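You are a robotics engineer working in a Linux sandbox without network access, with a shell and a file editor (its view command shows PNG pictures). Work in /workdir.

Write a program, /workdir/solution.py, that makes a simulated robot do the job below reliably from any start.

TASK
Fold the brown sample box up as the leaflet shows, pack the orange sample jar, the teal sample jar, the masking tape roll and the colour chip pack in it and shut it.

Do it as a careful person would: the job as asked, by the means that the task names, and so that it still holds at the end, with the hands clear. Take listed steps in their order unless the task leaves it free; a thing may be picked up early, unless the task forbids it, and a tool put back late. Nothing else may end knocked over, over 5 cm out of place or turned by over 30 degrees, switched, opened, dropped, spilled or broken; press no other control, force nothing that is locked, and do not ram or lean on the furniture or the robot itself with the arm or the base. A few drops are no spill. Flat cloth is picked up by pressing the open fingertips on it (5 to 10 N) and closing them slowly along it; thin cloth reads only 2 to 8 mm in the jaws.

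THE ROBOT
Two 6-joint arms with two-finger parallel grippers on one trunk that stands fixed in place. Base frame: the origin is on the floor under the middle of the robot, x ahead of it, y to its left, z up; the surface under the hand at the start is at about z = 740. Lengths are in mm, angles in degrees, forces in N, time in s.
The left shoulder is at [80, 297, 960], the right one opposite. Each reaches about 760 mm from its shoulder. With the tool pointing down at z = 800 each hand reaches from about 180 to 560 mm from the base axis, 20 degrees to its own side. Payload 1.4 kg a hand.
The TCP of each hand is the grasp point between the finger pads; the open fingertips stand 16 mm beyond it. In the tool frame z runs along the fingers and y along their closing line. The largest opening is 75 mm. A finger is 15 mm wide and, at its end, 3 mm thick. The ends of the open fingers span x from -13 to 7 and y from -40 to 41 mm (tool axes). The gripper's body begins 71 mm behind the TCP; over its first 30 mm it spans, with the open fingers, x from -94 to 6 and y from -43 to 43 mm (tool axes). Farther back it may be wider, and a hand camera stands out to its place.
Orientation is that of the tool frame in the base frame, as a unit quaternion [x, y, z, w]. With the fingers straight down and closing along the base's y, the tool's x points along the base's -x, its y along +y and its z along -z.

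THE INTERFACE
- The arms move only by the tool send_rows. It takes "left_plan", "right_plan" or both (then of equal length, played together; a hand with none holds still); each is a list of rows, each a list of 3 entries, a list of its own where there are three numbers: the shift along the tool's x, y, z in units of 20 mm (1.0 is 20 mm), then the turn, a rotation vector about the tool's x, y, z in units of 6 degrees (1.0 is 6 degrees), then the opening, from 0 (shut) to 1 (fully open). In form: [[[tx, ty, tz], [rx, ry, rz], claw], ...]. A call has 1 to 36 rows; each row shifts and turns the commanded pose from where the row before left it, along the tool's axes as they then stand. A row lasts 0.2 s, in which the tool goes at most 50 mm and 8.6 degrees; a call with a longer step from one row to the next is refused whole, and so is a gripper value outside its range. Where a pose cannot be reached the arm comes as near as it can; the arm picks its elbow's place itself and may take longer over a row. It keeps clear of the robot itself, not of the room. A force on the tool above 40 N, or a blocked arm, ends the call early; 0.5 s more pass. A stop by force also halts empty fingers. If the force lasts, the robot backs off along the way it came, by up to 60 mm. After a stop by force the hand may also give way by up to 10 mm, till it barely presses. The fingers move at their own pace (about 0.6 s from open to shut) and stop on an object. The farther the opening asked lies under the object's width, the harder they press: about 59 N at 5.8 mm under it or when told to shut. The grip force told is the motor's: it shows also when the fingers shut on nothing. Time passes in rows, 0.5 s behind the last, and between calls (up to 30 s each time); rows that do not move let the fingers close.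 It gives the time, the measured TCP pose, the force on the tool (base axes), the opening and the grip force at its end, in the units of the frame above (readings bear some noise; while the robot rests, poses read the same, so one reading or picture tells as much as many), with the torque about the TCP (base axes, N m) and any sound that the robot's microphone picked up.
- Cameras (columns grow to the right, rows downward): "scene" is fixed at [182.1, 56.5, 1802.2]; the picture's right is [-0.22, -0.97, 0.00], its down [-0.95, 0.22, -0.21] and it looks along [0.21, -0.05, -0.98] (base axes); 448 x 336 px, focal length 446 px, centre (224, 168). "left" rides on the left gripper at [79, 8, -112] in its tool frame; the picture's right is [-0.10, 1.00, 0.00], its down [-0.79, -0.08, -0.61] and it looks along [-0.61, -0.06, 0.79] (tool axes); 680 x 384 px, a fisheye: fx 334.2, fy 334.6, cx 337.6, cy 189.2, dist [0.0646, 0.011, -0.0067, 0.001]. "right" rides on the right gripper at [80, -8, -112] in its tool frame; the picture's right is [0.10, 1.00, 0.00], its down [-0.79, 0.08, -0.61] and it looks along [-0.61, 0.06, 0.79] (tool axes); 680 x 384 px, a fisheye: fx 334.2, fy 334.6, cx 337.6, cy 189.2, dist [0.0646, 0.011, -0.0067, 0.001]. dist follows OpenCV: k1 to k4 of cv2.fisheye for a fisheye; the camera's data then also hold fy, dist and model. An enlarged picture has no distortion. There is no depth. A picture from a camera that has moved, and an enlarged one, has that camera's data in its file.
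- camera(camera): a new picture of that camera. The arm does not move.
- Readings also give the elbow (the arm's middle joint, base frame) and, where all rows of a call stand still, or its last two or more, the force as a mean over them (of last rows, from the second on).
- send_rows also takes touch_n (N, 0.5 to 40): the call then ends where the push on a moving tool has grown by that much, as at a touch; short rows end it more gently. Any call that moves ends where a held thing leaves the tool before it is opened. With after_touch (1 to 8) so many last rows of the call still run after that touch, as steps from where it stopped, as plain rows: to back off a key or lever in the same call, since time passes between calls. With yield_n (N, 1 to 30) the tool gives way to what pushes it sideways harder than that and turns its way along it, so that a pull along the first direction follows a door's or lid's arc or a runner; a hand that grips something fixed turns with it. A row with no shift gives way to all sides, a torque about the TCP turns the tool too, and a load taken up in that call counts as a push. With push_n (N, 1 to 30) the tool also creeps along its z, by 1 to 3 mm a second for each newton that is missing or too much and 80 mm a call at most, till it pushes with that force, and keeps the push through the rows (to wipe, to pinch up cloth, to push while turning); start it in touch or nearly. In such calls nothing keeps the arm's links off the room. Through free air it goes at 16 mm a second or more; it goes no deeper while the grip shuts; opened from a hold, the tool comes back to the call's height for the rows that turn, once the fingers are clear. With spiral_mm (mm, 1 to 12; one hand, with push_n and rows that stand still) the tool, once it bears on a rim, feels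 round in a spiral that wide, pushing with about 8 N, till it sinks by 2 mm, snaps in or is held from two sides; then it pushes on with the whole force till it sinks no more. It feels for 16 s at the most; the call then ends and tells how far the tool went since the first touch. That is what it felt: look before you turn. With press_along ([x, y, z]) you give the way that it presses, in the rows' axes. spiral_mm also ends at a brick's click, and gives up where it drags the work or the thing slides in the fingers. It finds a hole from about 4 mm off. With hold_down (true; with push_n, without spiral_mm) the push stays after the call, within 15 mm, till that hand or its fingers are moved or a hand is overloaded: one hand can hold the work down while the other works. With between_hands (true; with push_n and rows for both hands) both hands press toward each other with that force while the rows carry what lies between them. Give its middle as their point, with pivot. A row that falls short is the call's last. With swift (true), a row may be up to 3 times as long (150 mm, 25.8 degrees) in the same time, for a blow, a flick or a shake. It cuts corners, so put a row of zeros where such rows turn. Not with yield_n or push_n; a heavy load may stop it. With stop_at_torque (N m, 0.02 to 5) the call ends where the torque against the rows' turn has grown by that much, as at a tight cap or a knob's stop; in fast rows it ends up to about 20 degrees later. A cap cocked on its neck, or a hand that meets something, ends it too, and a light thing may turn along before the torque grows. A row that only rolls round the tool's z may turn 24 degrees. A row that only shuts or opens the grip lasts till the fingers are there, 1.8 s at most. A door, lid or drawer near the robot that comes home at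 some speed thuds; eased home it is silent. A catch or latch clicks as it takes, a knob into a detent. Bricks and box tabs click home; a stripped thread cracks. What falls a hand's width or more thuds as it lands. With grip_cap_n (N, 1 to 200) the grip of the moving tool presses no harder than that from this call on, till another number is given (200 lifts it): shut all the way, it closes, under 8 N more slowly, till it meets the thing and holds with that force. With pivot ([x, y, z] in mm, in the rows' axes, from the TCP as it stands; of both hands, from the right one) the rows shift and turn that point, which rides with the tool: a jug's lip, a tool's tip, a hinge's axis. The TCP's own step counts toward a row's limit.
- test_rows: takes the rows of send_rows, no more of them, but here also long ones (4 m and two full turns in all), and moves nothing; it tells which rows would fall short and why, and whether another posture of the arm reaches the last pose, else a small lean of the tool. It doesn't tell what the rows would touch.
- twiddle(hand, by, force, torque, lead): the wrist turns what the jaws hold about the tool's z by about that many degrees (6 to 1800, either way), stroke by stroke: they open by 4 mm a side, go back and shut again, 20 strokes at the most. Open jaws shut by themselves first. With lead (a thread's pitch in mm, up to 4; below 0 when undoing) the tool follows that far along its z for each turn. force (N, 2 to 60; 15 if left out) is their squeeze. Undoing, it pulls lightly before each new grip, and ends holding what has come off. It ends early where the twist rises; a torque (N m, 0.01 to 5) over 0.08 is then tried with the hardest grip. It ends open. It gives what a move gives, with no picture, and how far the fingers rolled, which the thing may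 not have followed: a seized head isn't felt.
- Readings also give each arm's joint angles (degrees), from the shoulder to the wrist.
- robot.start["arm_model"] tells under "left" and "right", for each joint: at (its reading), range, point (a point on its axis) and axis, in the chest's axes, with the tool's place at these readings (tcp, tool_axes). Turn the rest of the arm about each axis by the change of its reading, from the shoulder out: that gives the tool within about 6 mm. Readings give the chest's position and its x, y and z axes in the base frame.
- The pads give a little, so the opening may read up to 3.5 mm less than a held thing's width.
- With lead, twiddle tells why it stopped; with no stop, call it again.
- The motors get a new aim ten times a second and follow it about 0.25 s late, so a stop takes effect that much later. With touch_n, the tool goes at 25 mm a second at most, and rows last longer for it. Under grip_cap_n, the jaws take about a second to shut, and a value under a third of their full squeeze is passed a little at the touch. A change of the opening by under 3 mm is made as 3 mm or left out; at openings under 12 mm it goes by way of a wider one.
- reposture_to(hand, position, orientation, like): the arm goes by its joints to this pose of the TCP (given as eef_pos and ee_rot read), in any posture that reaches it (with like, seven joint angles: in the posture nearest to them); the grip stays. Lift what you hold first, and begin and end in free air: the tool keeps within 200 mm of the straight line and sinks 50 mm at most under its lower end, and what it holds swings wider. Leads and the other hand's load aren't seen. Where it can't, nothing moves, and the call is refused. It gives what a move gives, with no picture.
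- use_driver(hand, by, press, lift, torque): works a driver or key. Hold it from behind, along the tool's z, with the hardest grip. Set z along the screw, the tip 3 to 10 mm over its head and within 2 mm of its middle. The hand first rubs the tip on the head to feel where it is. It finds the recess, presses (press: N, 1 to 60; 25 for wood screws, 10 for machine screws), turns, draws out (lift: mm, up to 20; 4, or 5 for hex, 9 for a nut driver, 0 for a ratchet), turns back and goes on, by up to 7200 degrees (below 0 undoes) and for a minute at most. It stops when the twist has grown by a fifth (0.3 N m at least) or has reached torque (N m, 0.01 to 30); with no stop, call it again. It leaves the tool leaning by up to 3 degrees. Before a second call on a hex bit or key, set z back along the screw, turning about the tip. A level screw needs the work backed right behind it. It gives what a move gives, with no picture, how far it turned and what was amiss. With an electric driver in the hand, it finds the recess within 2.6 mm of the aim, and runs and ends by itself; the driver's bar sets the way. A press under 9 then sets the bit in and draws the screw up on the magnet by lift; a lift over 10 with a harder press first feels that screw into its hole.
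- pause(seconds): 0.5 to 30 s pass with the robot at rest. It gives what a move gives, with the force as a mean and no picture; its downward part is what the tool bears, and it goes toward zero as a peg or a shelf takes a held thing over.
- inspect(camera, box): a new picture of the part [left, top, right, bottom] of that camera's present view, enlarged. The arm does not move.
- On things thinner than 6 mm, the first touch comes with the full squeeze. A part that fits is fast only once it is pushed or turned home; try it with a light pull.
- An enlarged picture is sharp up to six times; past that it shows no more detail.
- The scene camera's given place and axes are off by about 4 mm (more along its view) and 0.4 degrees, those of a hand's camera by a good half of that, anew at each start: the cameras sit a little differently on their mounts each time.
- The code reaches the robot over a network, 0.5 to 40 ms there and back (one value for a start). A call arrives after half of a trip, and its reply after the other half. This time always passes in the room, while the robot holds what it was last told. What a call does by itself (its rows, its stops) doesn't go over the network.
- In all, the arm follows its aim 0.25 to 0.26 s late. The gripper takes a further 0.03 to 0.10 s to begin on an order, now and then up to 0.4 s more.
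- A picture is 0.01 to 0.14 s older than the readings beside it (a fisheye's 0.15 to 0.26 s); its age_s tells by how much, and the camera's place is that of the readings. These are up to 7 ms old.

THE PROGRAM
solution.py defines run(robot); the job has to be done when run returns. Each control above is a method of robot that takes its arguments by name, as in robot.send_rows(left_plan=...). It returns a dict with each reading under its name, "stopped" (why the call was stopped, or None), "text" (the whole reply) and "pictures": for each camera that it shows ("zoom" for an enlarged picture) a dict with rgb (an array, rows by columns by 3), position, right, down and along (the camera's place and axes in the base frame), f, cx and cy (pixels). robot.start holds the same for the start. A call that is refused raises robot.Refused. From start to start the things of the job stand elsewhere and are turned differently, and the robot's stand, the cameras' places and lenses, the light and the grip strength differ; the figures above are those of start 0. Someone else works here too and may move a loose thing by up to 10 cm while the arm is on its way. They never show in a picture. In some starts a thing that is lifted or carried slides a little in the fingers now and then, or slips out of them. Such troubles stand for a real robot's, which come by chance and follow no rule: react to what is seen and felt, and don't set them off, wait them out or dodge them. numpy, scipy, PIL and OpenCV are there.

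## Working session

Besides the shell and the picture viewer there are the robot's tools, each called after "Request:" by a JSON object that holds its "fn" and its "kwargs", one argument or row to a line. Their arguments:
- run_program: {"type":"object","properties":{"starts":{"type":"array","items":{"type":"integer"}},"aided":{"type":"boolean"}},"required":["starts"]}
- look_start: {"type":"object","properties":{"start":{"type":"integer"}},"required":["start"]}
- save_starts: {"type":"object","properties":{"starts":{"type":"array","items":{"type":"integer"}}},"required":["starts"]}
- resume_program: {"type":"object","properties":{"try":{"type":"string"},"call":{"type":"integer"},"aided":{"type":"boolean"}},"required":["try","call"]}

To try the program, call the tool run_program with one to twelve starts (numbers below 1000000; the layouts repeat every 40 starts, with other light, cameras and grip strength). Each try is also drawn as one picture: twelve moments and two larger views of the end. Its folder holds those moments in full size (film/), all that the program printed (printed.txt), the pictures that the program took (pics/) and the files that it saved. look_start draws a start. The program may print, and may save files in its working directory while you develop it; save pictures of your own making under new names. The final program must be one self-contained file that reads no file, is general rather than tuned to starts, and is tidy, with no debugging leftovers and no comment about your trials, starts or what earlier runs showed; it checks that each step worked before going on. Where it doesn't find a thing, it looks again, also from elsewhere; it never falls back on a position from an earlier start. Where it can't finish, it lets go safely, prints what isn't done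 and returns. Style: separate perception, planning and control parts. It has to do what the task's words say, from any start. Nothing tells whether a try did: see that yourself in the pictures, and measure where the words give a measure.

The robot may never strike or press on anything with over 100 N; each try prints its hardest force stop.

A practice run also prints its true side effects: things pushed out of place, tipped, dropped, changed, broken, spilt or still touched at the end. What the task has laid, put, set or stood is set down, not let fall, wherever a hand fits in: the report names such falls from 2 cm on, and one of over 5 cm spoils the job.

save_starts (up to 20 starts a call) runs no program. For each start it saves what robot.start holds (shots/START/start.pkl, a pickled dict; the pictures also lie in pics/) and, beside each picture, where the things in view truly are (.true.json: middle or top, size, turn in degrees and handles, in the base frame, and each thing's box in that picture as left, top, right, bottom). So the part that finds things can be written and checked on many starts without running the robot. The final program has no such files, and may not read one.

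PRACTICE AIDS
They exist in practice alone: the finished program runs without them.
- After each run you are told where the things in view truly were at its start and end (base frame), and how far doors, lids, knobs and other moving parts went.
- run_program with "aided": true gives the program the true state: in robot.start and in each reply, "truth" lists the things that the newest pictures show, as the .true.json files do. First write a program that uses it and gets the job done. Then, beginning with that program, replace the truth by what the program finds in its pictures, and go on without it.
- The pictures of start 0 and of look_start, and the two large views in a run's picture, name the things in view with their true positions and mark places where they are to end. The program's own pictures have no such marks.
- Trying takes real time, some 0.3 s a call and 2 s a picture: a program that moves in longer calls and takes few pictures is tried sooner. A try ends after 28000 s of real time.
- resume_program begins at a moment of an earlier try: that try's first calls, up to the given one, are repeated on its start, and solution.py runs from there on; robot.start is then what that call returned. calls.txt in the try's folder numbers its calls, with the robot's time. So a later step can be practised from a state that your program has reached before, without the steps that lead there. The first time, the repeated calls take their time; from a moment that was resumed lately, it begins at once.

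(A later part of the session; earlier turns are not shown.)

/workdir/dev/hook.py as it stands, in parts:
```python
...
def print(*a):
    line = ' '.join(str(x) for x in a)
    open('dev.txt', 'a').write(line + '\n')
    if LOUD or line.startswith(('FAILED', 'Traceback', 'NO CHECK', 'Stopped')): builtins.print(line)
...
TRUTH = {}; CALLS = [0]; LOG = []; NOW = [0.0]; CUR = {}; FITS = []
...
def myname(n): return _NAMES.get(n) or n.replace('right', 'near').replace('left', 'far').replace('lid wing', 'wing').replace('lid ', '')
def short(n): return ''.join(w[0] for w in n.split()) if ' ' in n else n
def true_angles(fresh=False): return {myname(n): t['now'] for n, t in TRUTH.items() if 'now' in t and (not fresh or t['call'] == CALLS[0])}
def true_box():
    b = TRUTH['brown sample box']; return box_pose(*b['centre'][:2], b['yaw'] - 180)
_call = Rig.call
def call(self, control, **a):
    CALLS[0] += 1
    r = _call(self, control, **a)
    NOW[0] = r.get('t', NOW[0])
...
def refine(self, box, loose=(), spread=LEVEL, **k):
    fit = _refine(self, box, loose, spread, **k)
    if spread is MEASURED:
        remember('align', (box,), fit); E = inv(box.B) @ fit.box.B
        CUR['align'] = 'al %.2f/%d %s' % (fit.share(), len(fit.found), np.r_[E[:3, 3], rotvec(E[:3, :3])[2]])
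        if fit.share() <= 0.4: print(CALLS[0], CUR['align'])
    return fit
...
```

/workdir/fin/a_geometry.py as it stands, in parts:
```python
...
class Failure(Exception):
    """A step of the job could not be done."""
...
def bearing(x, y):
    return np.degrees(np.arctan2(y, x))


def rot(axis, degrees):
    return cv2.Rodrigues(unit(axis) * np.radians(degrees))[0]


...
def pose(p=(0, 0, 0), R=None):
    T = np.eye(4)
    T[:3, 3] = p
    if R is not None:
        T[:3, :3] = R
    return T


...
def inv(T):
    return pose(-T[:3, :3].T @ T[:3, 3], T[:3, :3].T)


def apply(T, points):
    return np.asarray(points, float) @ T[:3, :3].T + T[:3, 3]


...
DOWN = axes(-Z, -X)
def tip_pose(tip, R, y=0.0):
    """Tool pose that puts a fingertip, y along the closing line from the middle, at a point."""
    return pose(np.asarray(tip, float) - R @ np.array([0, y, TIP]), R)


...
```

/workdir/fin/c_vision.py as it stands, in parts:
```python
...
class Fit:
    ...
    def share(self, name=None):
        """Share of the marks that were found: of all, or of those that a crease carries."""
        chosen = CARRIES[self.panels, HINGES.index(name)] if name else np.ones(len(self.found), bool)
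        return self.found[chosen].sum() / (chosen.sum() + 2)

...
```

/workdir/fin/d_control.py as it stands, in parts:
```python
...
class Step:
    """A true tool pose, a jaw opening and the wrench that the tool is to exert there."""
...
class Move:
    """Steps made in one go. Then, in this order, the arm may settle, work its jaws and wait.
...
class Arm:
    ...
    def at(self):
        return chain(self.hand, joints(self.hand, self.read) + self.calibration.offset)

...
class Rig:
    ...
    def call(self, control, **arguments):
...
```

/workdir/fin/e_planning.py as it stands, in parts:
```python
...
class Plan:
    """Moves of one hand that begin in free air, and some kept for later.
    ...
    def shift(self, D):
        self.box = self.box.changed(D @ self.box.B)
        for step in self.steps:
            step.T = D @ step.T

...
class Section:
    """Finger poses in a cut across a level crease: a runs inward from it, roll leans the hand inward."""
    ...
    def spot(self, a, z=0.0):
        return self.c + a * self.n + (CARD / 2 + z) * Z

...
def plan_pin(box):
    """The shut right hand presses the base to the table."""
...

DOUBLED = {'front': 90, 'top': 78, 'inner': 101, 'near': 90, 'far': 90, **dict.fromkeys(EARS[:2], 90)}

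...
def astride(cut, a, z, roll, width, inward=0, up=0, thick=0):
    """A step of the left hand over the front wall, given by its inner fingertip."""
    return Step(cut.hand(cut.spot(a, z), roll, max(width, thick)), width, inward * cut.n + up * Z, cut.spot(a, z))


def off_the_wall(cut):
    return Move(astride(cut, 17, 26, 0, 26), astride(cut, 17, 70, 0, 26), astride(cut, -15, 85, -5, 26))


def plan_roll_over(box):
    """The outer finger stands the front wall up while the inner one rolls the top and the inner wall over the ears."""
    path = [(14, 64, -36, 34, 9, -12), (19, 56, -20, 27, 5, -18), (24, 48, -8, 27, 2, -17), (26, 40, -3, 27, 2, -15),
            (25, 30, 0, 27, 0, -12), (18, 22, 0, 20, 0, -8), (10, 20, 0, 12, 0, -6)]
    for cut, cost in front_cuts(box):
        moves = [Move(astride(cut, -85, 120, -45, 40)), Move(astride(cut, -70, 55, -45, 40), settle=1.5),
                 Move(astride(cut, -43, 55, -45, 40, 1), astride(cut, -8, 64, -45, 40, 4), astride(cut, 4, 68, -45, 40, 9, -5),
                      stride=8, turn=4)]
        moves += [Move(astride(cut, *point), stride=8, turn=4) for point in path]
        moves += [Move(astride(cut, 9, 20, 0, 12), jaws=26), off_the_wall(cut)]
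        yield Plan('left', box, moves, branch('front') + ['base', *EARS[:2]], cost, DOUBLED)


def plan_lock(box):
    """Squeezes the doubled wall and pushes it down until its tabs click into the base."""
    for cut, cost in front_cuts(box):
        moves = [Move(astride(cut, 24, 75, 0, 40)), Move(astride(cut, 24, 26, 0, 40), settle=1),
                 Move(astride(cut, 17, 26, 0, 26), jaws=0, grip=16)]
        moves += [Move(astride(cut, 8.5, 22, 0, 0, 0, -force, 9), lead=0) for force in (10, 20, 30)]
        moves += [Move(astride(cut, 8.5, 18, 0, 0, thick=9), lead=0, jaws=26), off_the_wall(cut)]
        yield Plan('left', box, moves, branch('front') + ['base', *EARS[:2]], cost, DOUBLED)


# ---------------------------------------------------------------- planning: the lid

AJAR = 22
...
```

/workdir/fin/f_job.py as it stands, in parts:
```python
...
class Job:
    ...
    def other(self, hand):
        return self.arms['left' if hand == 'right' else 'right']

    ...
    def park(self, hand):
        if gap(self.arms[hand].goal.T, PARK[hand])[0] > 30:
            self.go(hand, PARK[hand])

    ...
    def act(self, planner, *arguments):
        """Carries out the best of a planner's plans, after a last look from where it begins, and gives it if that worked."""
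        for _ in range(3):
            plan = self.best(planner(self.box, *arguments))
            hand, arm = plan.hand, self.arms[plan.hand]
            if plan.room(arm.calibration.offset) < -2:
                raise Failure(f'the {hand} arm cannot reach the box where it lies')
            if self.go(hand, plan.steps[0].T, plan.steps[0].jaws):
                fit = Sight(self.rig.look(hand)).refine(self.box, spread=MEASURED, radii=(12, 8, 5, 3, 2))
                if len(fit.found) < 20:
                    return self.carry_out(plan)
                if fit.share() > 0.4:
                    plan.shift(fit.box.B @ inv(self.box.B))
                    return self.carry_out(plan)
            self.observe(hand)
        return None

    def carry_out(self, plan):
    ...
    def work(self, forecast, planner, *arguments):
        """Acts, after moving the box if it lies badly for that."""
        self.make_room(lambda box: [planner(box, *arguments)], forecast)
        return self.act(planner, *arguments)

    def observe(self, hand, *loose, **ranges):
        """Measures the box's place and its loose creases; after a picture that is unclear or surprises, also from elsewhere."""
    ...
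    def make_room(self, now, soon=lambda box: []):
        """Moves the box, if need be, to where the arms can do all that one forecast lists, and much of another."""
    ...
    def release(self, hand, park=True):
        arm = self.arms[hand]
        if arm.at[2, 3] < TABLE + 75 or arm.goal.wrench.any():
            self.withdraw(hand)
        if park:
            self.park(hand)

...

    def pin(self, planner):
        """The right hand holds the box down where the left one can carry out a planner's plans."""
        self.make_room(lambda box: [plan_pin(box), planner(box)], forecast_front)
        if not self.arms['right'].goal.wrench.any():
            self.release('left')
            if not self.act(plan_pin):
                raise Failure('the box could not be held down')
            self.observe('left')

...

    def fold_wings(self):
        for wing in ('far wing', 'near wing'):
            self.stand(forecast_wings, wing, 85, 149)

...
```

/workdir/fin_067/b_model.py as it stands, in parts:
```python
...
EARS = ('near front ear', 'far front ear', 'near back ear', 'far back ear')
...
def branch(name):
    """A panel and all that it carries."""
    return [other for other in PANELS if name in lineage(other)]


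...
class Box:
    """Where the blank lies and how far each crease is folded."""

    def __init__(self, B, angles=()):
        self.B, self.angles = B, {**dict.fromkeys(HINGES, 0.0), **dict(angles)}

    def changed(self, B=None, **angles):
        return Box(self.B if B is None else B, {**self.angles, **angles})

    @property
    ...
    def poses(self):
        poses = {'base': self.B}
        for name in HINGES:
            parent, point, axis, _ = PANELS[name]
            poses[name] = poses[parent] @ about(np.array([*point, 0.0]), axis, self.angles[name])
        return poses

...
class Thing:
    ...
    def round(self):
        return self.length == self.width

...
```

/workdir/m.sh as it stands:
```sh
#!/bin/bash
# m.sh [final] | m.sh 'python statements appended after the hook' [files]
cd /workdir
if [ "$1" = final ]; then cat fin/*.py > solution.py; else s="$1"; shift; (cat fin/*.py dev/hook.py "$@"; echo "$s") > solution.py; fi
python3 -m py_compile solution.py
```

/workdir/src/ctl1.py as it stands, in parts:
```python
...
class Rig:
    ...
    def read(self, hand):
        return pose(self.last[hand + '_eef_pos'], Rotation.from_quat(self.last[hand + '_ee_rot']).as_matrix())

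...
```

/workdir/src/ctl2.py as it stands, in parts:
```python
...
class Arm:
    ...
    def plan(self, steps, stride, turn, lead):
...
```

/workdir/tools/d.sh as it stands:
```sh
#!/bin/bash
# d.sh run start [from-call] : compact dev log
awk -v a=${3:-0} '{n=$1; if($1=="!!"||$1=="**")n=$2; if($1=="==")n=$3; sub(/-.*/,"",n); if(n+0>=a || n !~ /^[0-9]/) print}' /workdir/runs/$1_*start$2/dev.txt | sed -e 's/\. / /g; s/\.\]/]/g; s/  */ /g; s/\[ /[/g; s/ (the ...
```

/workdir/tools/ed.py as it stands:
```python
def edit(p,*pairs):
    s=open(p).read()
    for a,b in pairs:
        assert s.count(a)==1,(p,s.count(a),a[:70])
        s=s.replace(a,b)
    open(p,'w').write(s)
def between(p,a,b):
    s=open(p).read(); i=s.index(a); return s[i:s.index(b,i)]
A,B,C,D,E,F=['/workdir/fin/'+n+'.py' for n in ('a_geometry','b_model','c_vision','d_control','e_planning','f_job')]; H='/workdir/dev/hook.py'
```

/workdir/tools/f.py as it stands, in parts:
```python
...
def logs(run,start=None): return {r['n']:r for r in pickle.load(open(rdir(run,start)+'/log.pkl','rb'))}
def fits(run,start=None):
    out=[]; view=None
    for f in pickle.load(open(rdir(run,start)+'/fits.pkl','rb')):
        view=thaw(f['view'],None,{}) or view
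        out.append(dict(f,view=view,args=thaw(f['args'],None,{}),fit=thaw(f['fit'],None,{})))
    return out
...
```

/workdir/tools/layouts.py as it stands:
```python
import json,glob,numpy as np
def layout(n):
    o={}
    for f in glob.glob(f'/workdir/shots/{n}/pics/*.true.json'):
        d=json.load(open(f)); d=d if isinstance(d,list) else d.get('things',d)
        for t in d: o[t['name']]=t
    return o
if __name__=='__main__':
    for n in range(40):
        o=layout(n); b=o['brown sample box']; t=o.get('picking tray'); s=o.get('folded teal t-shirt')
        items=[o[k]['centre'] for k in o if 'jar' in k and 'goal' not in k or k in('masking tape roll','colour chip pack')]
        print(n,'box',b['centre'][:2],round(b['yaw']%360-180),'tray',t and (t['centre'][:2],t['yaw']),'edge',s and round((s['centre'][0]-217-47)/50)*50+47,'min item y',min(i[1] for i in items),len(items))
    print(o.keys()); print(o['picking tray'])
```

Request:
{"fn": "resume_program", "kwargs": {
  "try": "067_start2",
  "call": 356,
  "aided": true
}}

```text
start 2: the program ran to its end; ended at 870 s after 77 calls; force stops 0; side effects: none; picture: runs/068_start2/film.png
truly, at the start (base frame, mm): brown sample box middle [454.0, -108.0, 741.0], turned 174.0 degrees; orange sample jar middle [427.0, 251.0, 759.0], turned -94.0 degrees; brown sample box inside top [453.0, -110.0, 743.0], turned 174.0 degrees; teal sample jar middle [422.0, 175.0, 759.0], turned -94.0 degrees; masking tape roll middle [517.0, 242.0, 753.0], turned 176.0 degrees; colour chip pack middle [512.0, 167.0, 753.0], turned -94.0 degrees; brown sample box right side middle [336.0, -95.0, 741.0], turned to 0.0 degrees (shut 90.0, open 0.0); brown sample box right front ear middle [348.0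, 16.0, 741.0], turned to -0.0 degrees (shut 90.0, open 0.0); brown sample box right back ear middle [324.0, -207.0, 741.0], turned to 0.0 degrees (shut 90.0, open 0.0); picking tray middle [473.0, 209.0, 747.0], turned -94.0 degrees; brown sample box front wall middle [466.0, 5.0, 741.0], turned to -0.0 degrees (shut 90.0, open 0.0); brown sample box wall top middle [469.0, 34.0, 741.0], turned to -0.0 degrees (shut 90.0, open 0.0); brown sample box inner wall middle [472.0, 64.0, 741.0], turned to -0.0 degrees (shut 90.0, open 0.0); brown sample box back wall middle [442.0, -221.0, 741.0], turned to -0.0 degrees (shut 90.0, open 0.0); brown sample box right lid wing middle [323.0, -320.0, 741.0], turned to 0.0 degrees (shut 90.0, open 0.0); folded teal t-shirt middle [514.0, 478.0, 792.0], turned -90.0 degrees
truly, at the end (base frame, mm): brown sample box middle [417.0, -176.0, 742.0], turned -162.0 degrees; orange sample jar middle [427.0, 251.0, 759.0], turned -94.0 degrees; brown sample box inside top [418.0, -177.0, 743.0], turned -162.0 degrees; teal sample jar middle [422.0, 175.0, 759.0], turned -94.0 degrees; masking tape roll middle [517.0, 242.0, 753.0], turned 176.0 degrees; colour chip pack middle [512.0, 167.0, 753.0], turned -94.0 degrees; mini roller sleeve middle [367.0, -621.0, 770.0], turned 180.0 degrees; stencil brush middle [367.0, -679.0, 781.0], turned 180.0 degrees; folded teal t-shirt middle [514.0, 478.0, 792.0], turned -90.0 degrees; brown sample box right lid wing middle [386.0, -423.0, 742.0], turned to 0.4 degrees (shut 90.0, open 0.0); sanding block middle [457.0, -575.0, 758.0], turned -90.0 degrees; folded teal t-shirt middle [527.0, 477.0, 771.0], turned -89.0 degrees; folded teal t-shirt middle [518.0, 480.0, 750.0], turned -91.0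 degrees; brown sample box right back ear middle [383.0, -276.0, 770.0], turned to 86.9 degrees (shut 90.0, open 0.0); pink tape roll middle [367.0, -746.0, 749.0], turned 180.0 degrees; brown sample box lid flap middle [519.0, -484.0, 742.0], turned to 0.0 degrees (shut 90.0, open 0.0)
truly, parts that move: brown sample box right side turns from 90 (shut) to 0 (open) degrees: 0 at the start, 0 to 143.2 on the way, 85.7 at the end; brown sample box right front ear turns from 90 (shut) to 0 (open) degrees: -0 at the start, -19.5 to 144.4 on the way, 85.7 at the end; brown sample box right back ear turns from 90 (shut) to 0 (open) degrees: 0 at the start, -19.5 to 146.3 on the way, 86.9 at the end; brown sample box front wall turns from 90 (shut) to 0 (open) degrees: -0 at the start, -0.2 to 90.7 on the way, 51.7 at the end; brown sample box wall top turns from 90 (shut) to 0 (open) degrees: -0 at the start, -0.3 to 82.5 on the way, 46.5 at the end; brown sample box inner wall turns from 90 (shut) to 0 (open) degrees: -0 at the start, -0 to 111.1 on the way, 65.6 at the end; brown sample box back wall turns from 90 (shut) to 0 (open) degrees: -0 at the start, -1.2 to 0.5 on the way, 0 at the end; brown sample box right lid wing turns from 90 (shut) to 0 (open) degrees: 0 at the start, 0 to 0.4 on the way, 0.4 at the end
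FAILED in fold_front the box could not be made out
```

```bash
cd /workdir; W=170 tools/d.sh 068 2 0
```

```text
 !! 367 row 4 (left): heldleft
 !! 374 row 1 (left): heldleft
356-379 roll_over room 11 cost 0 al 0.87/108 [2.4 3.5 0.9 0.3] 
379-396 lock room 30 cost 0 al 0.90/85 [-2.8 1.7 -1.3 -0.3] 
404 see 0.87 [410 -164 18] err [-6 6 0] front 88/52 top 60/46? inner 23/66? nfe 90/86? ffe 90/86?
407 see+ 0.94 [409 -170 18] err [-7 -0 0] front 58/52 top 45/46? inner 60/66? nfe 90/86? ffe 90/86?
410 see++ 0.93 [416 -171 18] err [-0 -1 -0] front 51/52 top 20/46? inner 90/66? nfe 90/86? ffe 90/86?
410-416 pin room 34 cost 0 al 0.76/190 [-3.8 -1.1 1.8 -0 ] 
416 RAISED the box could not be made out
423 see 0.90 [414 -177 18] err [-3 -4 0] front 54/52 top 45/46? inner 100/66? back 0/0 lid -1/-0 flap 1/0 far 92/88 fw -1/0 ffe 92/86? fbe 87/86 near 84/86 nw 1/0 nfe 96/
423-429 pin room 34 cost 0 al 0.81/187 [-1.3 1.9 2.1 -0.1] 
429 RAISED the box could not be made out
FAILED in fold_front the box could not be made out
```

```bash
cd /workdir && cat > tmp/p3.py <<'E'
exec(open('/workdir/tools/f.py').read())
F=fits('068',2); L=logs('068',2)
for a,b in ((359,379),(382,396)):
    f=[f for f in F if f['n']<=a+1 and f['kind']=='align'][-1]; box=f['fit'].box; print({k:round(v) for k,v in f['truth'][1].items() if abs(v)>3},np.array(box.place)-Box(f['truth'][0]).place, box.B[2,3])
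    cut=Section(box,'front',0,1)
    for n in range(a+1,b+1):
        r=L[n]; x=r['arms']['left']; o=''
        if x['force'] is None or r['control']!='send_rows': continue
        for T in (x['at'],x['goal']):
            inner=np.sign(T[:3,1]@cut.n); t=apply(T,[0,inner*x['width']/2,16])-cut.spot(0)
            o+=' a%5.1f z%5.1f k%5.1f r%5.1f yaw%4.1f|'%(t@cut.n,t[2],t@cut.k,bearing(-T[2,2],-T[:3,2]@cut.n),np.degrees(np.arcsin(T[:3,1]@cut.k)))
        Fo=np.array(x['force']); g=re.search(r'left_finger_force: ([\d.]+)',r['text'])[1]
        print(n,o,'w%5.1f g%5s'%(x['width'],g),'F n%3.0f k%3.0f z%3.0f'%(Fo@cut.n,Fo@cut.k,Fo[2]),'STOP'*('stopped in' in r['text']))
E
python3 tmp/p3.py; ls exp | tr '\n' ' '; grep -l "click\|grip_cap_n=16\|cap=16" exp/*.py; ls runs | sed -n '46,52p'
```

```text
{'near': 85, 'near front ear': 86, 'near back ear': 87, 'front': 51, 'inner': 20, 'far back ear': 87, 'far': 87, 'far front ear': 86} [-3.7 -0.3  0.7] 742.3686202970317
360  a-87.5 z117.6 k  1.1 r-44.4 yaw-0.4| a-85.1 z119.9 k -0.0 r-45.1 yaw-0.0| w 40.0 g  0.2 F n  3 k  2 z -2 
361  a-74.0 z 50.8 k  0.1 r-44.0 yaw-0.5| a-70.1 z 54.9 k -0.0 r-45.1 yaw-0.0| w 40.0 g  0.1 F n -3 k -1 z  2 
362  a-69.6 z 54.6 k -2.2 r-45.1 yaw 0.3| a-70.1 z 54.9 k -0.0 r-45.1 yaw-0.0| w 40.0 g  0.0 F n -1 k -0 z -3 
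363  a-68.2 z 59.0 k  1.2 r-46.1 yaw 0.2| a-70.1 z 54.9 k -0.0 r-45.1 yaw-0.0| w 40.0 g  0.1 F n -0 k -0 z -0 
364  a-69.6 z 55.4 k -0.2 r-45.4 yaw 0.1| a-70.1 z 54.9 k -0.0 r-45.1 yaw-0.0| w 40.0 g  0.0 F n -2 k -2 z  2 
365  a 12.5 z 74.2 k -4.0 r-47.4 yaw 0.8| a  3.9 z 67.9 k -0.0 r-45.1 yaw-0.0| w 39.8 g  0.0 F n -8 k -0 z  4 
366  a 21.6 z 61.4 k -5.6 r-38.5 yaw 0.6| a 14.0 z 64.1 k -0.0 r-36.1 yaw-0.0| w 34.2 g  1.1 F n -7 k  0 z  7 
367  a 24.1 z 25.5 k -8.6 r-20.5 yaw 0.9| a 19.1 z 56.1 k -0.0 r-20.1 yaw-0.0| w 27.4 g  1.7 F n -1 k -1 z  1 STOP
368  a 24.5 z 25.9 k -8.5 r-20.7 yaw 0.9| a 19.1 z 56.1 k -0.0 r-20.1 yaw-0.0| w 27.4 g  2.1 F n -0 k  0 z -1 
369  a 16.8 z 18.9 k-13.6 r-19.0 yaw 1.1| a 19.1 z 56.1 k -0.0 r-20.1 yaw-0.0| w 27.4 g  2.2 F n  4 k  3 z  4 
370  a 18.9 z -0.1 k-19.0 r -7.0 yaw 0.9| a 24.1 z 48.1 k -0.0 r -8.1 yaw-0.0| w 27.4 g  2.4 F n -1 k  1 z  3 
371  a 19.3 z -0.9 k-18.8 r -2.0 yaw 0.4| a 26.1 z 40.0 k -0.0 r -3.1 yaw-0.0| w 27.2 g  1.5 F n -3 k -1 z  7 
372  a 18.6 z -0.9 k-17.1 r  0.9 yaw 0.4| a 25.1 z 30.0 k -0.0 r -0.1 yaw-0.0| w 27.2 g  1.4 F n -5 k -0 z  7 
373  a 18.0 z  0.0 k-15.0 r  0.3 yaw 0.2| a 18.6 z 22.0 k -0.0 r -0.1 yaw-0.0| w 21.3 g  6.0 F n  7 k -0 z  5 
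374  a 10.6 z  1.7 k-14.4 r -0.2 yaw 0.2| a  9.9 z 20.0 k -0.0 r -0.1 yaw-0.0| w 11.8 g  3.2 F n -2 k  0 z  1 STOP
375  a 10.8 z  1.7 k-14.6 r -0.2 yaw 0.2| a  9.9 z 20.0 k -0.0 r -0.1 yaw-0.0| w 11.8 g  3.0 F n -0 k -0 z -0 
376  a  9.7 z  1.7 k-13.7 r -0.1 yaw 0.2| a  9.9 z 20.0 k -0.0 r -0.1 yaw-0.0| w 11.8 g  3.1 F n  4 k -1 z -1 
377  a  9.9 z  3.2 k-12.8 r -0.2 yaw 0.3| a  8.9 z 20.0 k -0.0 r -0.1 yaw-0.0| w 11.8 g  2.6 F n  3 k -1 z -5 
378  a 10.8 z  7.9 k -3.2 r  1.1 yaw-0.2| a 15.9 z 20.0 k -0.0 r -0.1 yaw-0.0| w 25.8 g  0.0 F n  1 k -0 z -2 
379  a-24.4 z 79.6 k -1.4 r -2.7 yaw-0.2| a-15.2 z 85.0 k -0.0 r -5.1 yaw-0.0| w 25.8 g  0.1 F n  5 k  1 z  0 
{'near': 88, 'near front ear': 90, 'near back ear': 87, 'front': 90, 'top': 70, 'inner': 106, 'far back ear': 87, 'far': 88, 'far front ear': 90} [-8.1 -2.6  0. ] 740.1995881769241
384  a 20.9 z 69.2 k  0.4 r  0.8 yaw-0.3| a 24.0 z 75.0 k -0.0 r  0.0 yaw-0.0| w 39.8 g  0.1 F n  7 k  2 z -1 
385  a 25.0 z 29.0 k  0.5 r -0.3 yaw-0.3| a 23.9 z 26.0 k -0.0 r  0.0 yaw-0.0| w 39.8 g  0.1 F n -0 k -0 z  2 
386  a 22.8 z 23.5 k  0.3 r  0.3 yaw-0.3| a 23.9 z 26.0 k -0.0 r  0.0 yaw-0.0| w 39.8 g  0.1 F n -2 k -1 z  2 
387  a 22.8 z 24.9 k  0.6 r  0.3 yaw 0.2| a 23.9 z 26.0 k -0.0 r  0.0 yaw-0.0| w 39.8 g  0.0 F n -0 k  1 z -1 
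388  a 23.1 z 25.2 k  0.6 r  0.2 yaw 0.0| a 23.9 z 26.0 k -0.0 r  0.0 yaw-0.0| w 39.8 g  0.0 F n  1 k  1 z -1 
389  a 16.7 z 25.3 k  0.7 r  0.1 yaw 0.0| a 16.9 z 26.0 k -0.0 r  0.0 yaw-0.0| w 25.8 g  0.1 F n  7 k  2 z -0 
390  a  7.4 z 24.7 k  0.7 r  0.3 yaw-0.2| a  8.4 z 26.0 k -0.0 r  0.0 yaw-0.0| w  8.7 g 33.5 F n  5 k  2 z -0 
391  a  7.3 z 21.2 k -1.6 r  0.3 yaw 0.0| a  8.4 z 22.0 k -0.0 r  0.0 yaw-0.0| w  8.7 g 33.4 F n -1 k  0 z  8 
392  a  6.8 z 18.8 k -3.1 r  0.3 yaw 0.2| a  8.4 z 22.0 k -0.0 r  0.0 yaw-0.0| w  8.7 g 33.1 F n  2 k  0 z 20 
393  a  3.3 z 11.5 k -5.9 r  1.2 yaw 0.4| a  8.4 z 22.0 k -0.0 r  0.0 yaw-0.0| w  8.7 g 33.0 F n  1 k  1 z 28 
394  a  7.2 z 23.3 k  0.3 r  0.1 yaw-0.1| a  8.4 z 18.0 k -0.0 r  0.0 yaw-0.0| w  8.7 g 33.1 F n -6 k -2 z  2 
395  a 20.9 z 23.9 k  1.0 r -0.9 yaw-0.1| a 16.9 z 18.0 k -0.0 r  0.0 yaw-0.0| w 25.8 g  0.8 F n -2 k -1 z  1 
396  a-22.5 z 82.3 k -2.0 r -3.0 yaw-0.3| a-15.2 z 85.0 k -0.0 r -5.0 yaw 0.0| w 25.5 g  0.1 F n  6 k  1 z -1 
e1.py e10.py e11.py e12.py e13.py e14.py e15.py e16.py e17.py e18.py e19.py e2.py e20.py e21.py e22.py e23.py e24.py e25.py e26.py e27.py e28.py e29.py e3.py e30.py e31.py e32.py e33.py e34.py e35.py e36.py e37.py e38.py e39.py e4.py e40.py e41.py e42.py e43.py e44.py e45.py e46.py e47.py e48.py e5.py e6.py e7.py e8.py e9.py flatfit.py front.py hoist.py lid.py over.py pinch.py pinch2.py press.py turn.py exp/e11.py
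exp/e36.py
047_start17
048_start17
049_start17
050_start17
051_start17
052_start17
053_start17
```

```bash
cd /workdir && cat exp/e36.py | head -50; cut -c1-220 runs/048_start17/printed.txt | head -40; cut -c1-220 runs/047_start17/printed.txt | tail -22
```

```text
def run(robot):
    f = resume(robot,'047',517); box=f.box; rig=f.rig; arm=rig.arms['left']
    try:
        cut=Section(box,'front',53,0,-1,25)
        def step(a, z, roll, width, inward=0, up=0):
            tip = cut.spot(a, z)
            return Step(cut.hand(tip, roll, max(width,9)), width, inward * cut.n + up * Z, tip)
        rig.move(arm,[step(17,26,0,26)]); rig.settle(arm); f.note('up',cut,arm)
        rig.zoom(box.at(0,70,10),70)
        rig.jaws(arm,0,grip_cap_n=16); f.note('sq',cut,arm)
        for F in (10,20,30):
            rig.move(arm,[step(8.5,22,0,0,0,-F)],lead=0); f.note('down',cut,arm)
        rig.jaws(arm,26); f.note('open',cut,arm)
        rig.move(arm,[step(17,30,0,26),step(17,90,0,26)]); f.note('out',cut,arm)
        rig.move(arm,[eased('left',pose([330,120,900],arm.goal.T[:3,:3]))])
        rig.zoom(box.at(0,70,10),70); rig.look('right')
        checkpoint(f)
    except Failure as e: print(e)
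    finally: dump()
524 up a 15.8 z 25.0 roll 0.2 w 24.7 g 0 F [ 2. -5. -1.] {} [380.0, -176.0, 741.0] -7.0  
527 sq a 9.4 z 25.4 roll -0.2 w 8.7 g 18 F [ 1. -1.  0.] {'inner': 110.3} [380.0, -176.0, 742.0] -7.0  
529 down a 10.8 z 21.8 roll -0.3 w 8.7 g 19 F [ 0. -2. 11.] {} [380.0, -176.0, 741.0] -7.0  
531 down a 11.1 z 17.6 roll -0.6 w 9.1 g 20 F [-0.  0. 21.] {'top': 79.4, 'inner': 100.9} [380.0, -176.0, 741.0] -7.0  
   !! 532 heard: click, click
533 down a 8.8 z 9.0 roll -0.1 w 9.1 g 20 F [-0. -0. 27.] {'top': 80.2, 'inner': 100.2} [380.0, -176.0, 742.0] -7.0  
   !! 534 stopped in row 1 (left hand): the force on the tool passed its limit at 108 N (the readings are from after the stop); the commanded pose is now the measured one
535 open a 11.8 z -1.7 roll 0.8 w 25.8 g 0 F [ 1. -0.  4.] {'inner': 99.6} [380.0, -176.0, 741.0] -7.0  
537 out a 17.0 z 74.9 roll 0.2 w 26.2 g 0 F [ 0. -0. -1.] {'inner': 98.6} [380.0, -176.0, 742.0] -7.0  
CHECKPOINT 540 
436 tilted off [-10.8  -1.    1.5] rot [-0.5  1.8 -0.1] w 2.3 g 56 F [ 5. -0.  7.] {'far': 92.0} [379.0, -173.0, 741.0] -5.0  
439 free off [ 1.4 -1.9  0.7] rot [-0.6 -0.9 -0.2] w 36.1 g 0 F [-0. -1. -1.] {'far': 89.6} [379.0, -173.0, 742.0] -5.0  
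455 tilted off [-2.5 -0.9  1.8] rot [-1.1 -1.1  0.6] w 1.9 g 57 F [-6. -3.  7.] {'near': 91.9, 'front': 1.0} [379.0, -175.0, 743.0] -5.0 1 
458 free off [ 0.1  3.8 -3.5] rot [-0.1 -1.3  0.3] w 36.1 g 0 F [-0.  1. -2.] {'near': 89.2} [379.0, -175.0, 742.0] -5.0  
471 pinned off [-4.8 -4.4 -3. ] rot [-1.7  0.3  0.1] w 0.0 g 43 F [ 0.  1. 22.] {} [379.0, -175.0, 741.0] -5.0  
CHECKPOINT 472 
491 free a -85.2 z 123.2 roll -44.7 w 44.8 g 0 F [ 5. -3. -1.] {'near': 85.6, 'near front ear': 84.5, 'front': 48.5, 'top': 1.4, 'inner': 21.0, 'far': 88.5, 'far front ear': 89.3} [378.0, -175.0, 741.0] -5.0  
CHECKPOINT 492 
498 roll a 14.9 z 70.3 roll -47.6 w 39.9 g 0 F [-0.  7.  4.] {'near front ear': 90.4, 'front': 90.5, 'top': 8.6, 'inner': 30.5, 'far front ear': 90.1} [378.0, -175.0, 741.0] -5.0  
500 roll a 24.1 z 60.3 roll -38.4 w 33.8 g 1 F [-2.  7.  8.] {'near front ear': 93.2, 'top': 35.7, 'inner': 39.9, 'far front ear': 94.9} [378.0, -175.0, 741.0] -5.0  
502 roll a 27.3 z 26.8 roll -21.4 w 27.4 g 2 F [0. 0. 7.] {'near': 90.2, 'near front ear': 91.0, 'front': 89.6, 'top': 97.5, 'inner': 48.8, 'far': 90.2, 'far front ear': 90.8} [378.0, -175.0, 741.0] -5.0  
504 roll a 26.0 z 4.8 roll -8.5 w 27.4 g 2 F [-2.  1.  4.] {'near front ear': 89.6, 'inner': 62.2, 'far front ear': 89.6} [378.0, -175.0, 741.0] -5.0  
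506 roll a 28.3 z 0.5 roll -3.5 w 27.4 g 2 F [-2.  3.  4.] {} [378.0, -175.0, 741.0] -5.0  
508 roll a 26.9 z -1.1 roll -0.7 w 27.7 g 4 F [-4.  3.  5.] {} [378.0, -175.0, 741.0] -5.0  
   !! 509 stopped in row 2 (left hand): the held thing left the tool; the commanded pose is now the measured one
511 roll a 16.3 z -2.8 roll 0.3 w 20.1 g 0 F [ 1. -5.  8.] {'top': 71.7, 'inner': 101.6} [378.0, -175.0, 741.0] -5.0  
513 roll a 13.2 z -1.4 roll -0.2 w 13.3 g 10 F [ 1. -5.  4.] {'front': 90.2, 'top': 69.1, 'inner': 106.0} [379.0, -175.0, 741.0] -6.0  
CHECKPOINT 513 
515 squeezed a 9.6 z -1.3 roll 0.0 w 8.7 g 30 F [ 0. -3.  2.] {'inner': 111.0} [380.0, -176.0, 742.0] -7.0  
517 opened a 15.6 z -1.3 roll 0.5 w 24.7 g 0 F [ 1. -4.  3.] {'top': 69.8, 'inner': 105.7} [380.0, -176.0, 741.0] -7.0  
CHECKPOINT 517 
```

```bash
cd /workdir && python3 - <<'EOF'
exec(open('/workdir/tools/ed.py').read())
edit(B,('''    """Where the blank lies and how far each crease is folded."""''','''    """Where the blank lies and how far each crease is folded. The inner wall's angle includes that of the narrow top."""'''),
('''        poses = {'base': self.B}
''','''        poses, top = {'base': self.B}, max(0, 0.49 * (self.angles['inner'] - 20))
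        angles = {**self.angles, 'top': top, 'inner': self.angles['inner'] - top}
'''),("axis, self.angles[name])","axis, angles[name])"))
edit(E,("DOUBLED = {'front': 90, 'top': 78, 'inner': 101,","DOUBLED = {'front': 90, 'inner': 178,"),
(between(E,"def plan_lock(","# ---------------------------------------------------------------- planning: the lid"),'''def plan_lock(box):
    """The shut right hand presses on top of the doubled wall until its tabs click into the base."""
    ridge = box.at(0, 81.5, 56)
    for camera, yaw, roll in itertools.product((90, -90), (0, 25, -25), (0, 12, 24)):
        T = tip_pose(ridge, box.B[:3, :3] @ rot(Y, -roll) @ rot(Z, camera + yaw) @ DOWN)
        yield Plan('right', box, [
            Move(Step(pose(45 * Z) @ T, 0)), Move(pose(4 * Z) @ T, settle=1),
            *(Move(Step(T, 0, -force * Z, ridge), lead=0) for force in (14, 22, 30)),
            Move(T, pose(45 * Z) @ T)], branch('front') + list(EARS[:2]), abs(yaw) / 10 + roll / 10, {**DOUBLED, 'inner': 180})


'''),
('''off_the_wall(cut)]
        yield Plan('left', box, moves, branch('front') + ['base', *EARS[:2]], cost, DOUBLED)
''','''
                  Move(astride(cut, 17, 26, 0, 26), astride(cut, 17, 70, 0, 26), astride(cut, -15, 85, -5, 26))]
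        yield Plan('left', box, moves, branch('front') + ['base', *EARS[:2]], cost, DOUBLED)
'''),
(between(E,"def off_the_wall","def plan_roll_over"),""))
s=open(E).read().replace("jaws=26), \n","jaws=26),\n"); open(E,'w').write(s)
edit(F,(between(F,"    def pin(","    def fold_wings"),'''    def pinned(self, planner):
        """The left hand acts while the right one holds the box down."""
        self.make_room(lambda box: [plan_pin(box), planner(box)], forecast_front)
        self.park('right')
        self.observe('left')
        self.park('left')
        if self.act(plan_pin):
            self.act(planner)
        self.release('left')
        self.release('right', park=False)

    def fold_front(self):
        """Raises the front wall, rolls it over the ears and presses it till both of its tabs have clicked."""
        clicks = self.rig.clicks
        for _ in range(8):
            if self.box.angles['front'] < 38:
                self.pinned(plan_raise_front)
            elif self.box.angles['front'] < 80 or self.box.angles['inner'] < 165:
                self.pinned(plan_roll_over)
            else:
                self.work(forecast_front, plan_lock)
            self.observe('right', *EARS[:2], front=(0, 96), inner=(0, 184))
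            if self.rig.clicks >= clicks + 2 and self.box.angles['front'] > 84:
                self.box = self.box.changed(**{**DOUBLED, 'inner': 180})
                return
        raise Failure('the front wall did not lock')

'''),
('''                if fit.share() > 0.4:
                    plan.shift(fit.box.B @ inv(self.box.B))
                    return self.carry_out(plan)
            self.observe(hand)
''','''                if fit.share() > 0.55:
                    plan.shift(fit.box.B @ inv(self.box.B))
                    return self.carry_out(plan)
            if self.other(hand).goal.wrench.any():
                break
            self.observe(hand)
'''))
edit(H,("def true_angles(fresh=False): return {myname(n): t['now'] for n, t in TRUTH.items() if 'now' in t and (not fresh or t['call'] == CALLS[0])}",
'''def true_angles(fresh=False):
    a = {myname(n): t['now'] for n, t in TRUTH.items() if 'now' in t and (not fresh or t['call'] == CALLS[0])}
    if 'inner' in a: a['TOP'] = a.pop('top', 0); a['inner'] += a['TOP']
    return a
def peek(label=''):
    job = CUR['job']; r = job.rig.call('camera', camera='scene')
    print(CALLS[0], 'peek', label, ' '.join('%s %.0f' % (short(n), a) for n, a in true_angles().items() if abs(a) > 2.5 and 'back ear' not in n), np.array(Box(true_box()).place).round())'''),
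("if fit.share() <= 0.4:","if fit.share() <= 0.55:"))
EOF
./m.sh "STOP=None"
```

```text
(no output)
```

Request:
{"fn": "resume_program", "kwargs": {
  "try": "067_start2",
  "call": 356,
  "aided": true
}}

```text
start 2: the program ran to its end; ended at 2190 s after 710 calls; force stops 0; side effects: none; picture: runs/069_start2/film.png
truly, at the start (base frame, mm): brown sample box middle [454.0, -108.0, 741.0], turned 174.0 degrees; orange sample jar middle [427.0, 251.0, 759.0], turned -94.0 degrees; brown sample box inside top [453.0, -110.0, 743.0], turned 174.0 degrees; teal sample jar middle [422.0, 175.0, 759.0], turned -94.0 degrees; masking tape roll middle [517.0, 242.0, 753.0], turned 176.0 degrees; colour chip pack middle [512.0, 167.0, 753.0], turned -94.0 degrees; brown sample box right side middle [336.0, -95.0, 741.0], turned to 0.0 degrees (shut 90.0, open 0.0); brown sample box right front ear middle [348.0, 16.0, 741.0], turned to -0.0 degrees (shut 90.0, open 0.0); brown sample box right back ear middle [324.0, -207.0, 741.0], turned to 0.0 degrees (shut 90.0, open 0.0); picking tray middle [473.0, 209.0, 747.0], turned -94.0 degrees; brown sample box front wall middle [466.0, 5.0, 741.0], turned to -0.0 degrees (shut 90.0, open 0.0); brown sample box wall top middle [469.0, 34.0, 741.0], turned to -0.0 degrees (shut 90.0, open 0.0); brown sample box inner wall middle [472.0, 64.0, 741.0], turned to -0.0 degrees (shut 90.0, open 0.0); brown sample box back wall middle [442.0, -221.0, 741.0], turned to -0.0 degrees (shut 90.0, open 0.0); brown sample box right lid wing middle [323.0, -320.0, 741.0], turned to 0.0 degrees (shut 90.0, open 0.0); folded teal t-shirt middle [514.0, 478.0, 792.0], turned -90.0 degrees
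truly, at the end (base frame, mm): brown sample box middle [423.0, -177.0, 742.0], turned -161.0 degrees; orange sample jar middle [427.0, 251.0, 759.0], turned -94.0 degrees; brown sample box inside top [424.0, -179.0, 743.0], turned -161.0 degrees; teal sample jar middle [422.0, 175.0, 759.0], turned -94.0 degrees; masking tape roll middle [517.0, 242.0, 753.0], turned 176.0 degrees; colour chip pack middle [512.0, 167.0, 753.0], turned -94.0 degrees; mini roller sleeve middle [367.0, -621.0, 770.0], turned 180.0 degrees; stencil brush middle [367.0, -679.0, 781.0], turned 180.0 degrees; folded teal t-shirt middle [514.0, 478.0, 792.0], turned -90.0 degrees; brown sample box right lid wing middle [396.0, -425.0, 742.0], turned to 0.3 degrees (shut 90.0, open 0.0); sanding block middle [457.0, -575.0, 758.0], turned -90.0 degrees; folded teal t-shirt middle [527.0, 477.0, 771.0], turned -89.0 degrees; folded teal t-shirt middle [518.0, 480.0, 750.0], turned -91.0 degrees; pink tape roll middle [367.0, -746.0, 749.0], turned 180.0 degrees; brown sample box right back ear middle [390.0, -279.0, 770.0], turned to 86.6 degrees (shut 90.0, open 0.0); brown sample box lid middle [496.0, -386.0, 741.0], turned to -0.0 degrees (shut 90.0, open 0.0)
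truly, parts that move: brown sample box right side turns from 90 (shut) to 0 (open) degrees: 0 at the start, 0 to 90 on the way, 85.7 at the end; brown sample box right front ear turns from 90 (shut) to 0 (open) degrees: -0 at the start, -0 to 99.9 on the way, 85.8 at the end; brown sample box right back ear turns from 90 (shut) to 0 (open) degrees: 0 at the start, 0 to 87 on the way, 86.6 at the end; brown sample box front wall turns from 90 (shut) to 0 (open) degrees: -0 at the start, -0 to 91.1 on the way, 52.3 at the end; brown sample box wall top turns from 90 (shut) to 0 (open) degrees: -0 at the start, -0 to 81.9 on the way, 44.7 at the end; brown sample box inner wall turns from 90 (shut) to 0 (open) degrees: -0 at the start, -0 to 109.5 on the way, 64.5 at the end; brown sample box back wall turns from 90 (shut) to 0 (open) degrees: -0 at the start, -0.1 to -0 on the way, 0 at the end; brown sample box right lid wing turns from 90 (shut) to 0 (open) degrees: 0 at the start, 0 to 0.4 on the way, 0.3 at the end
FAILED in fold_front the front wall did not lock
```

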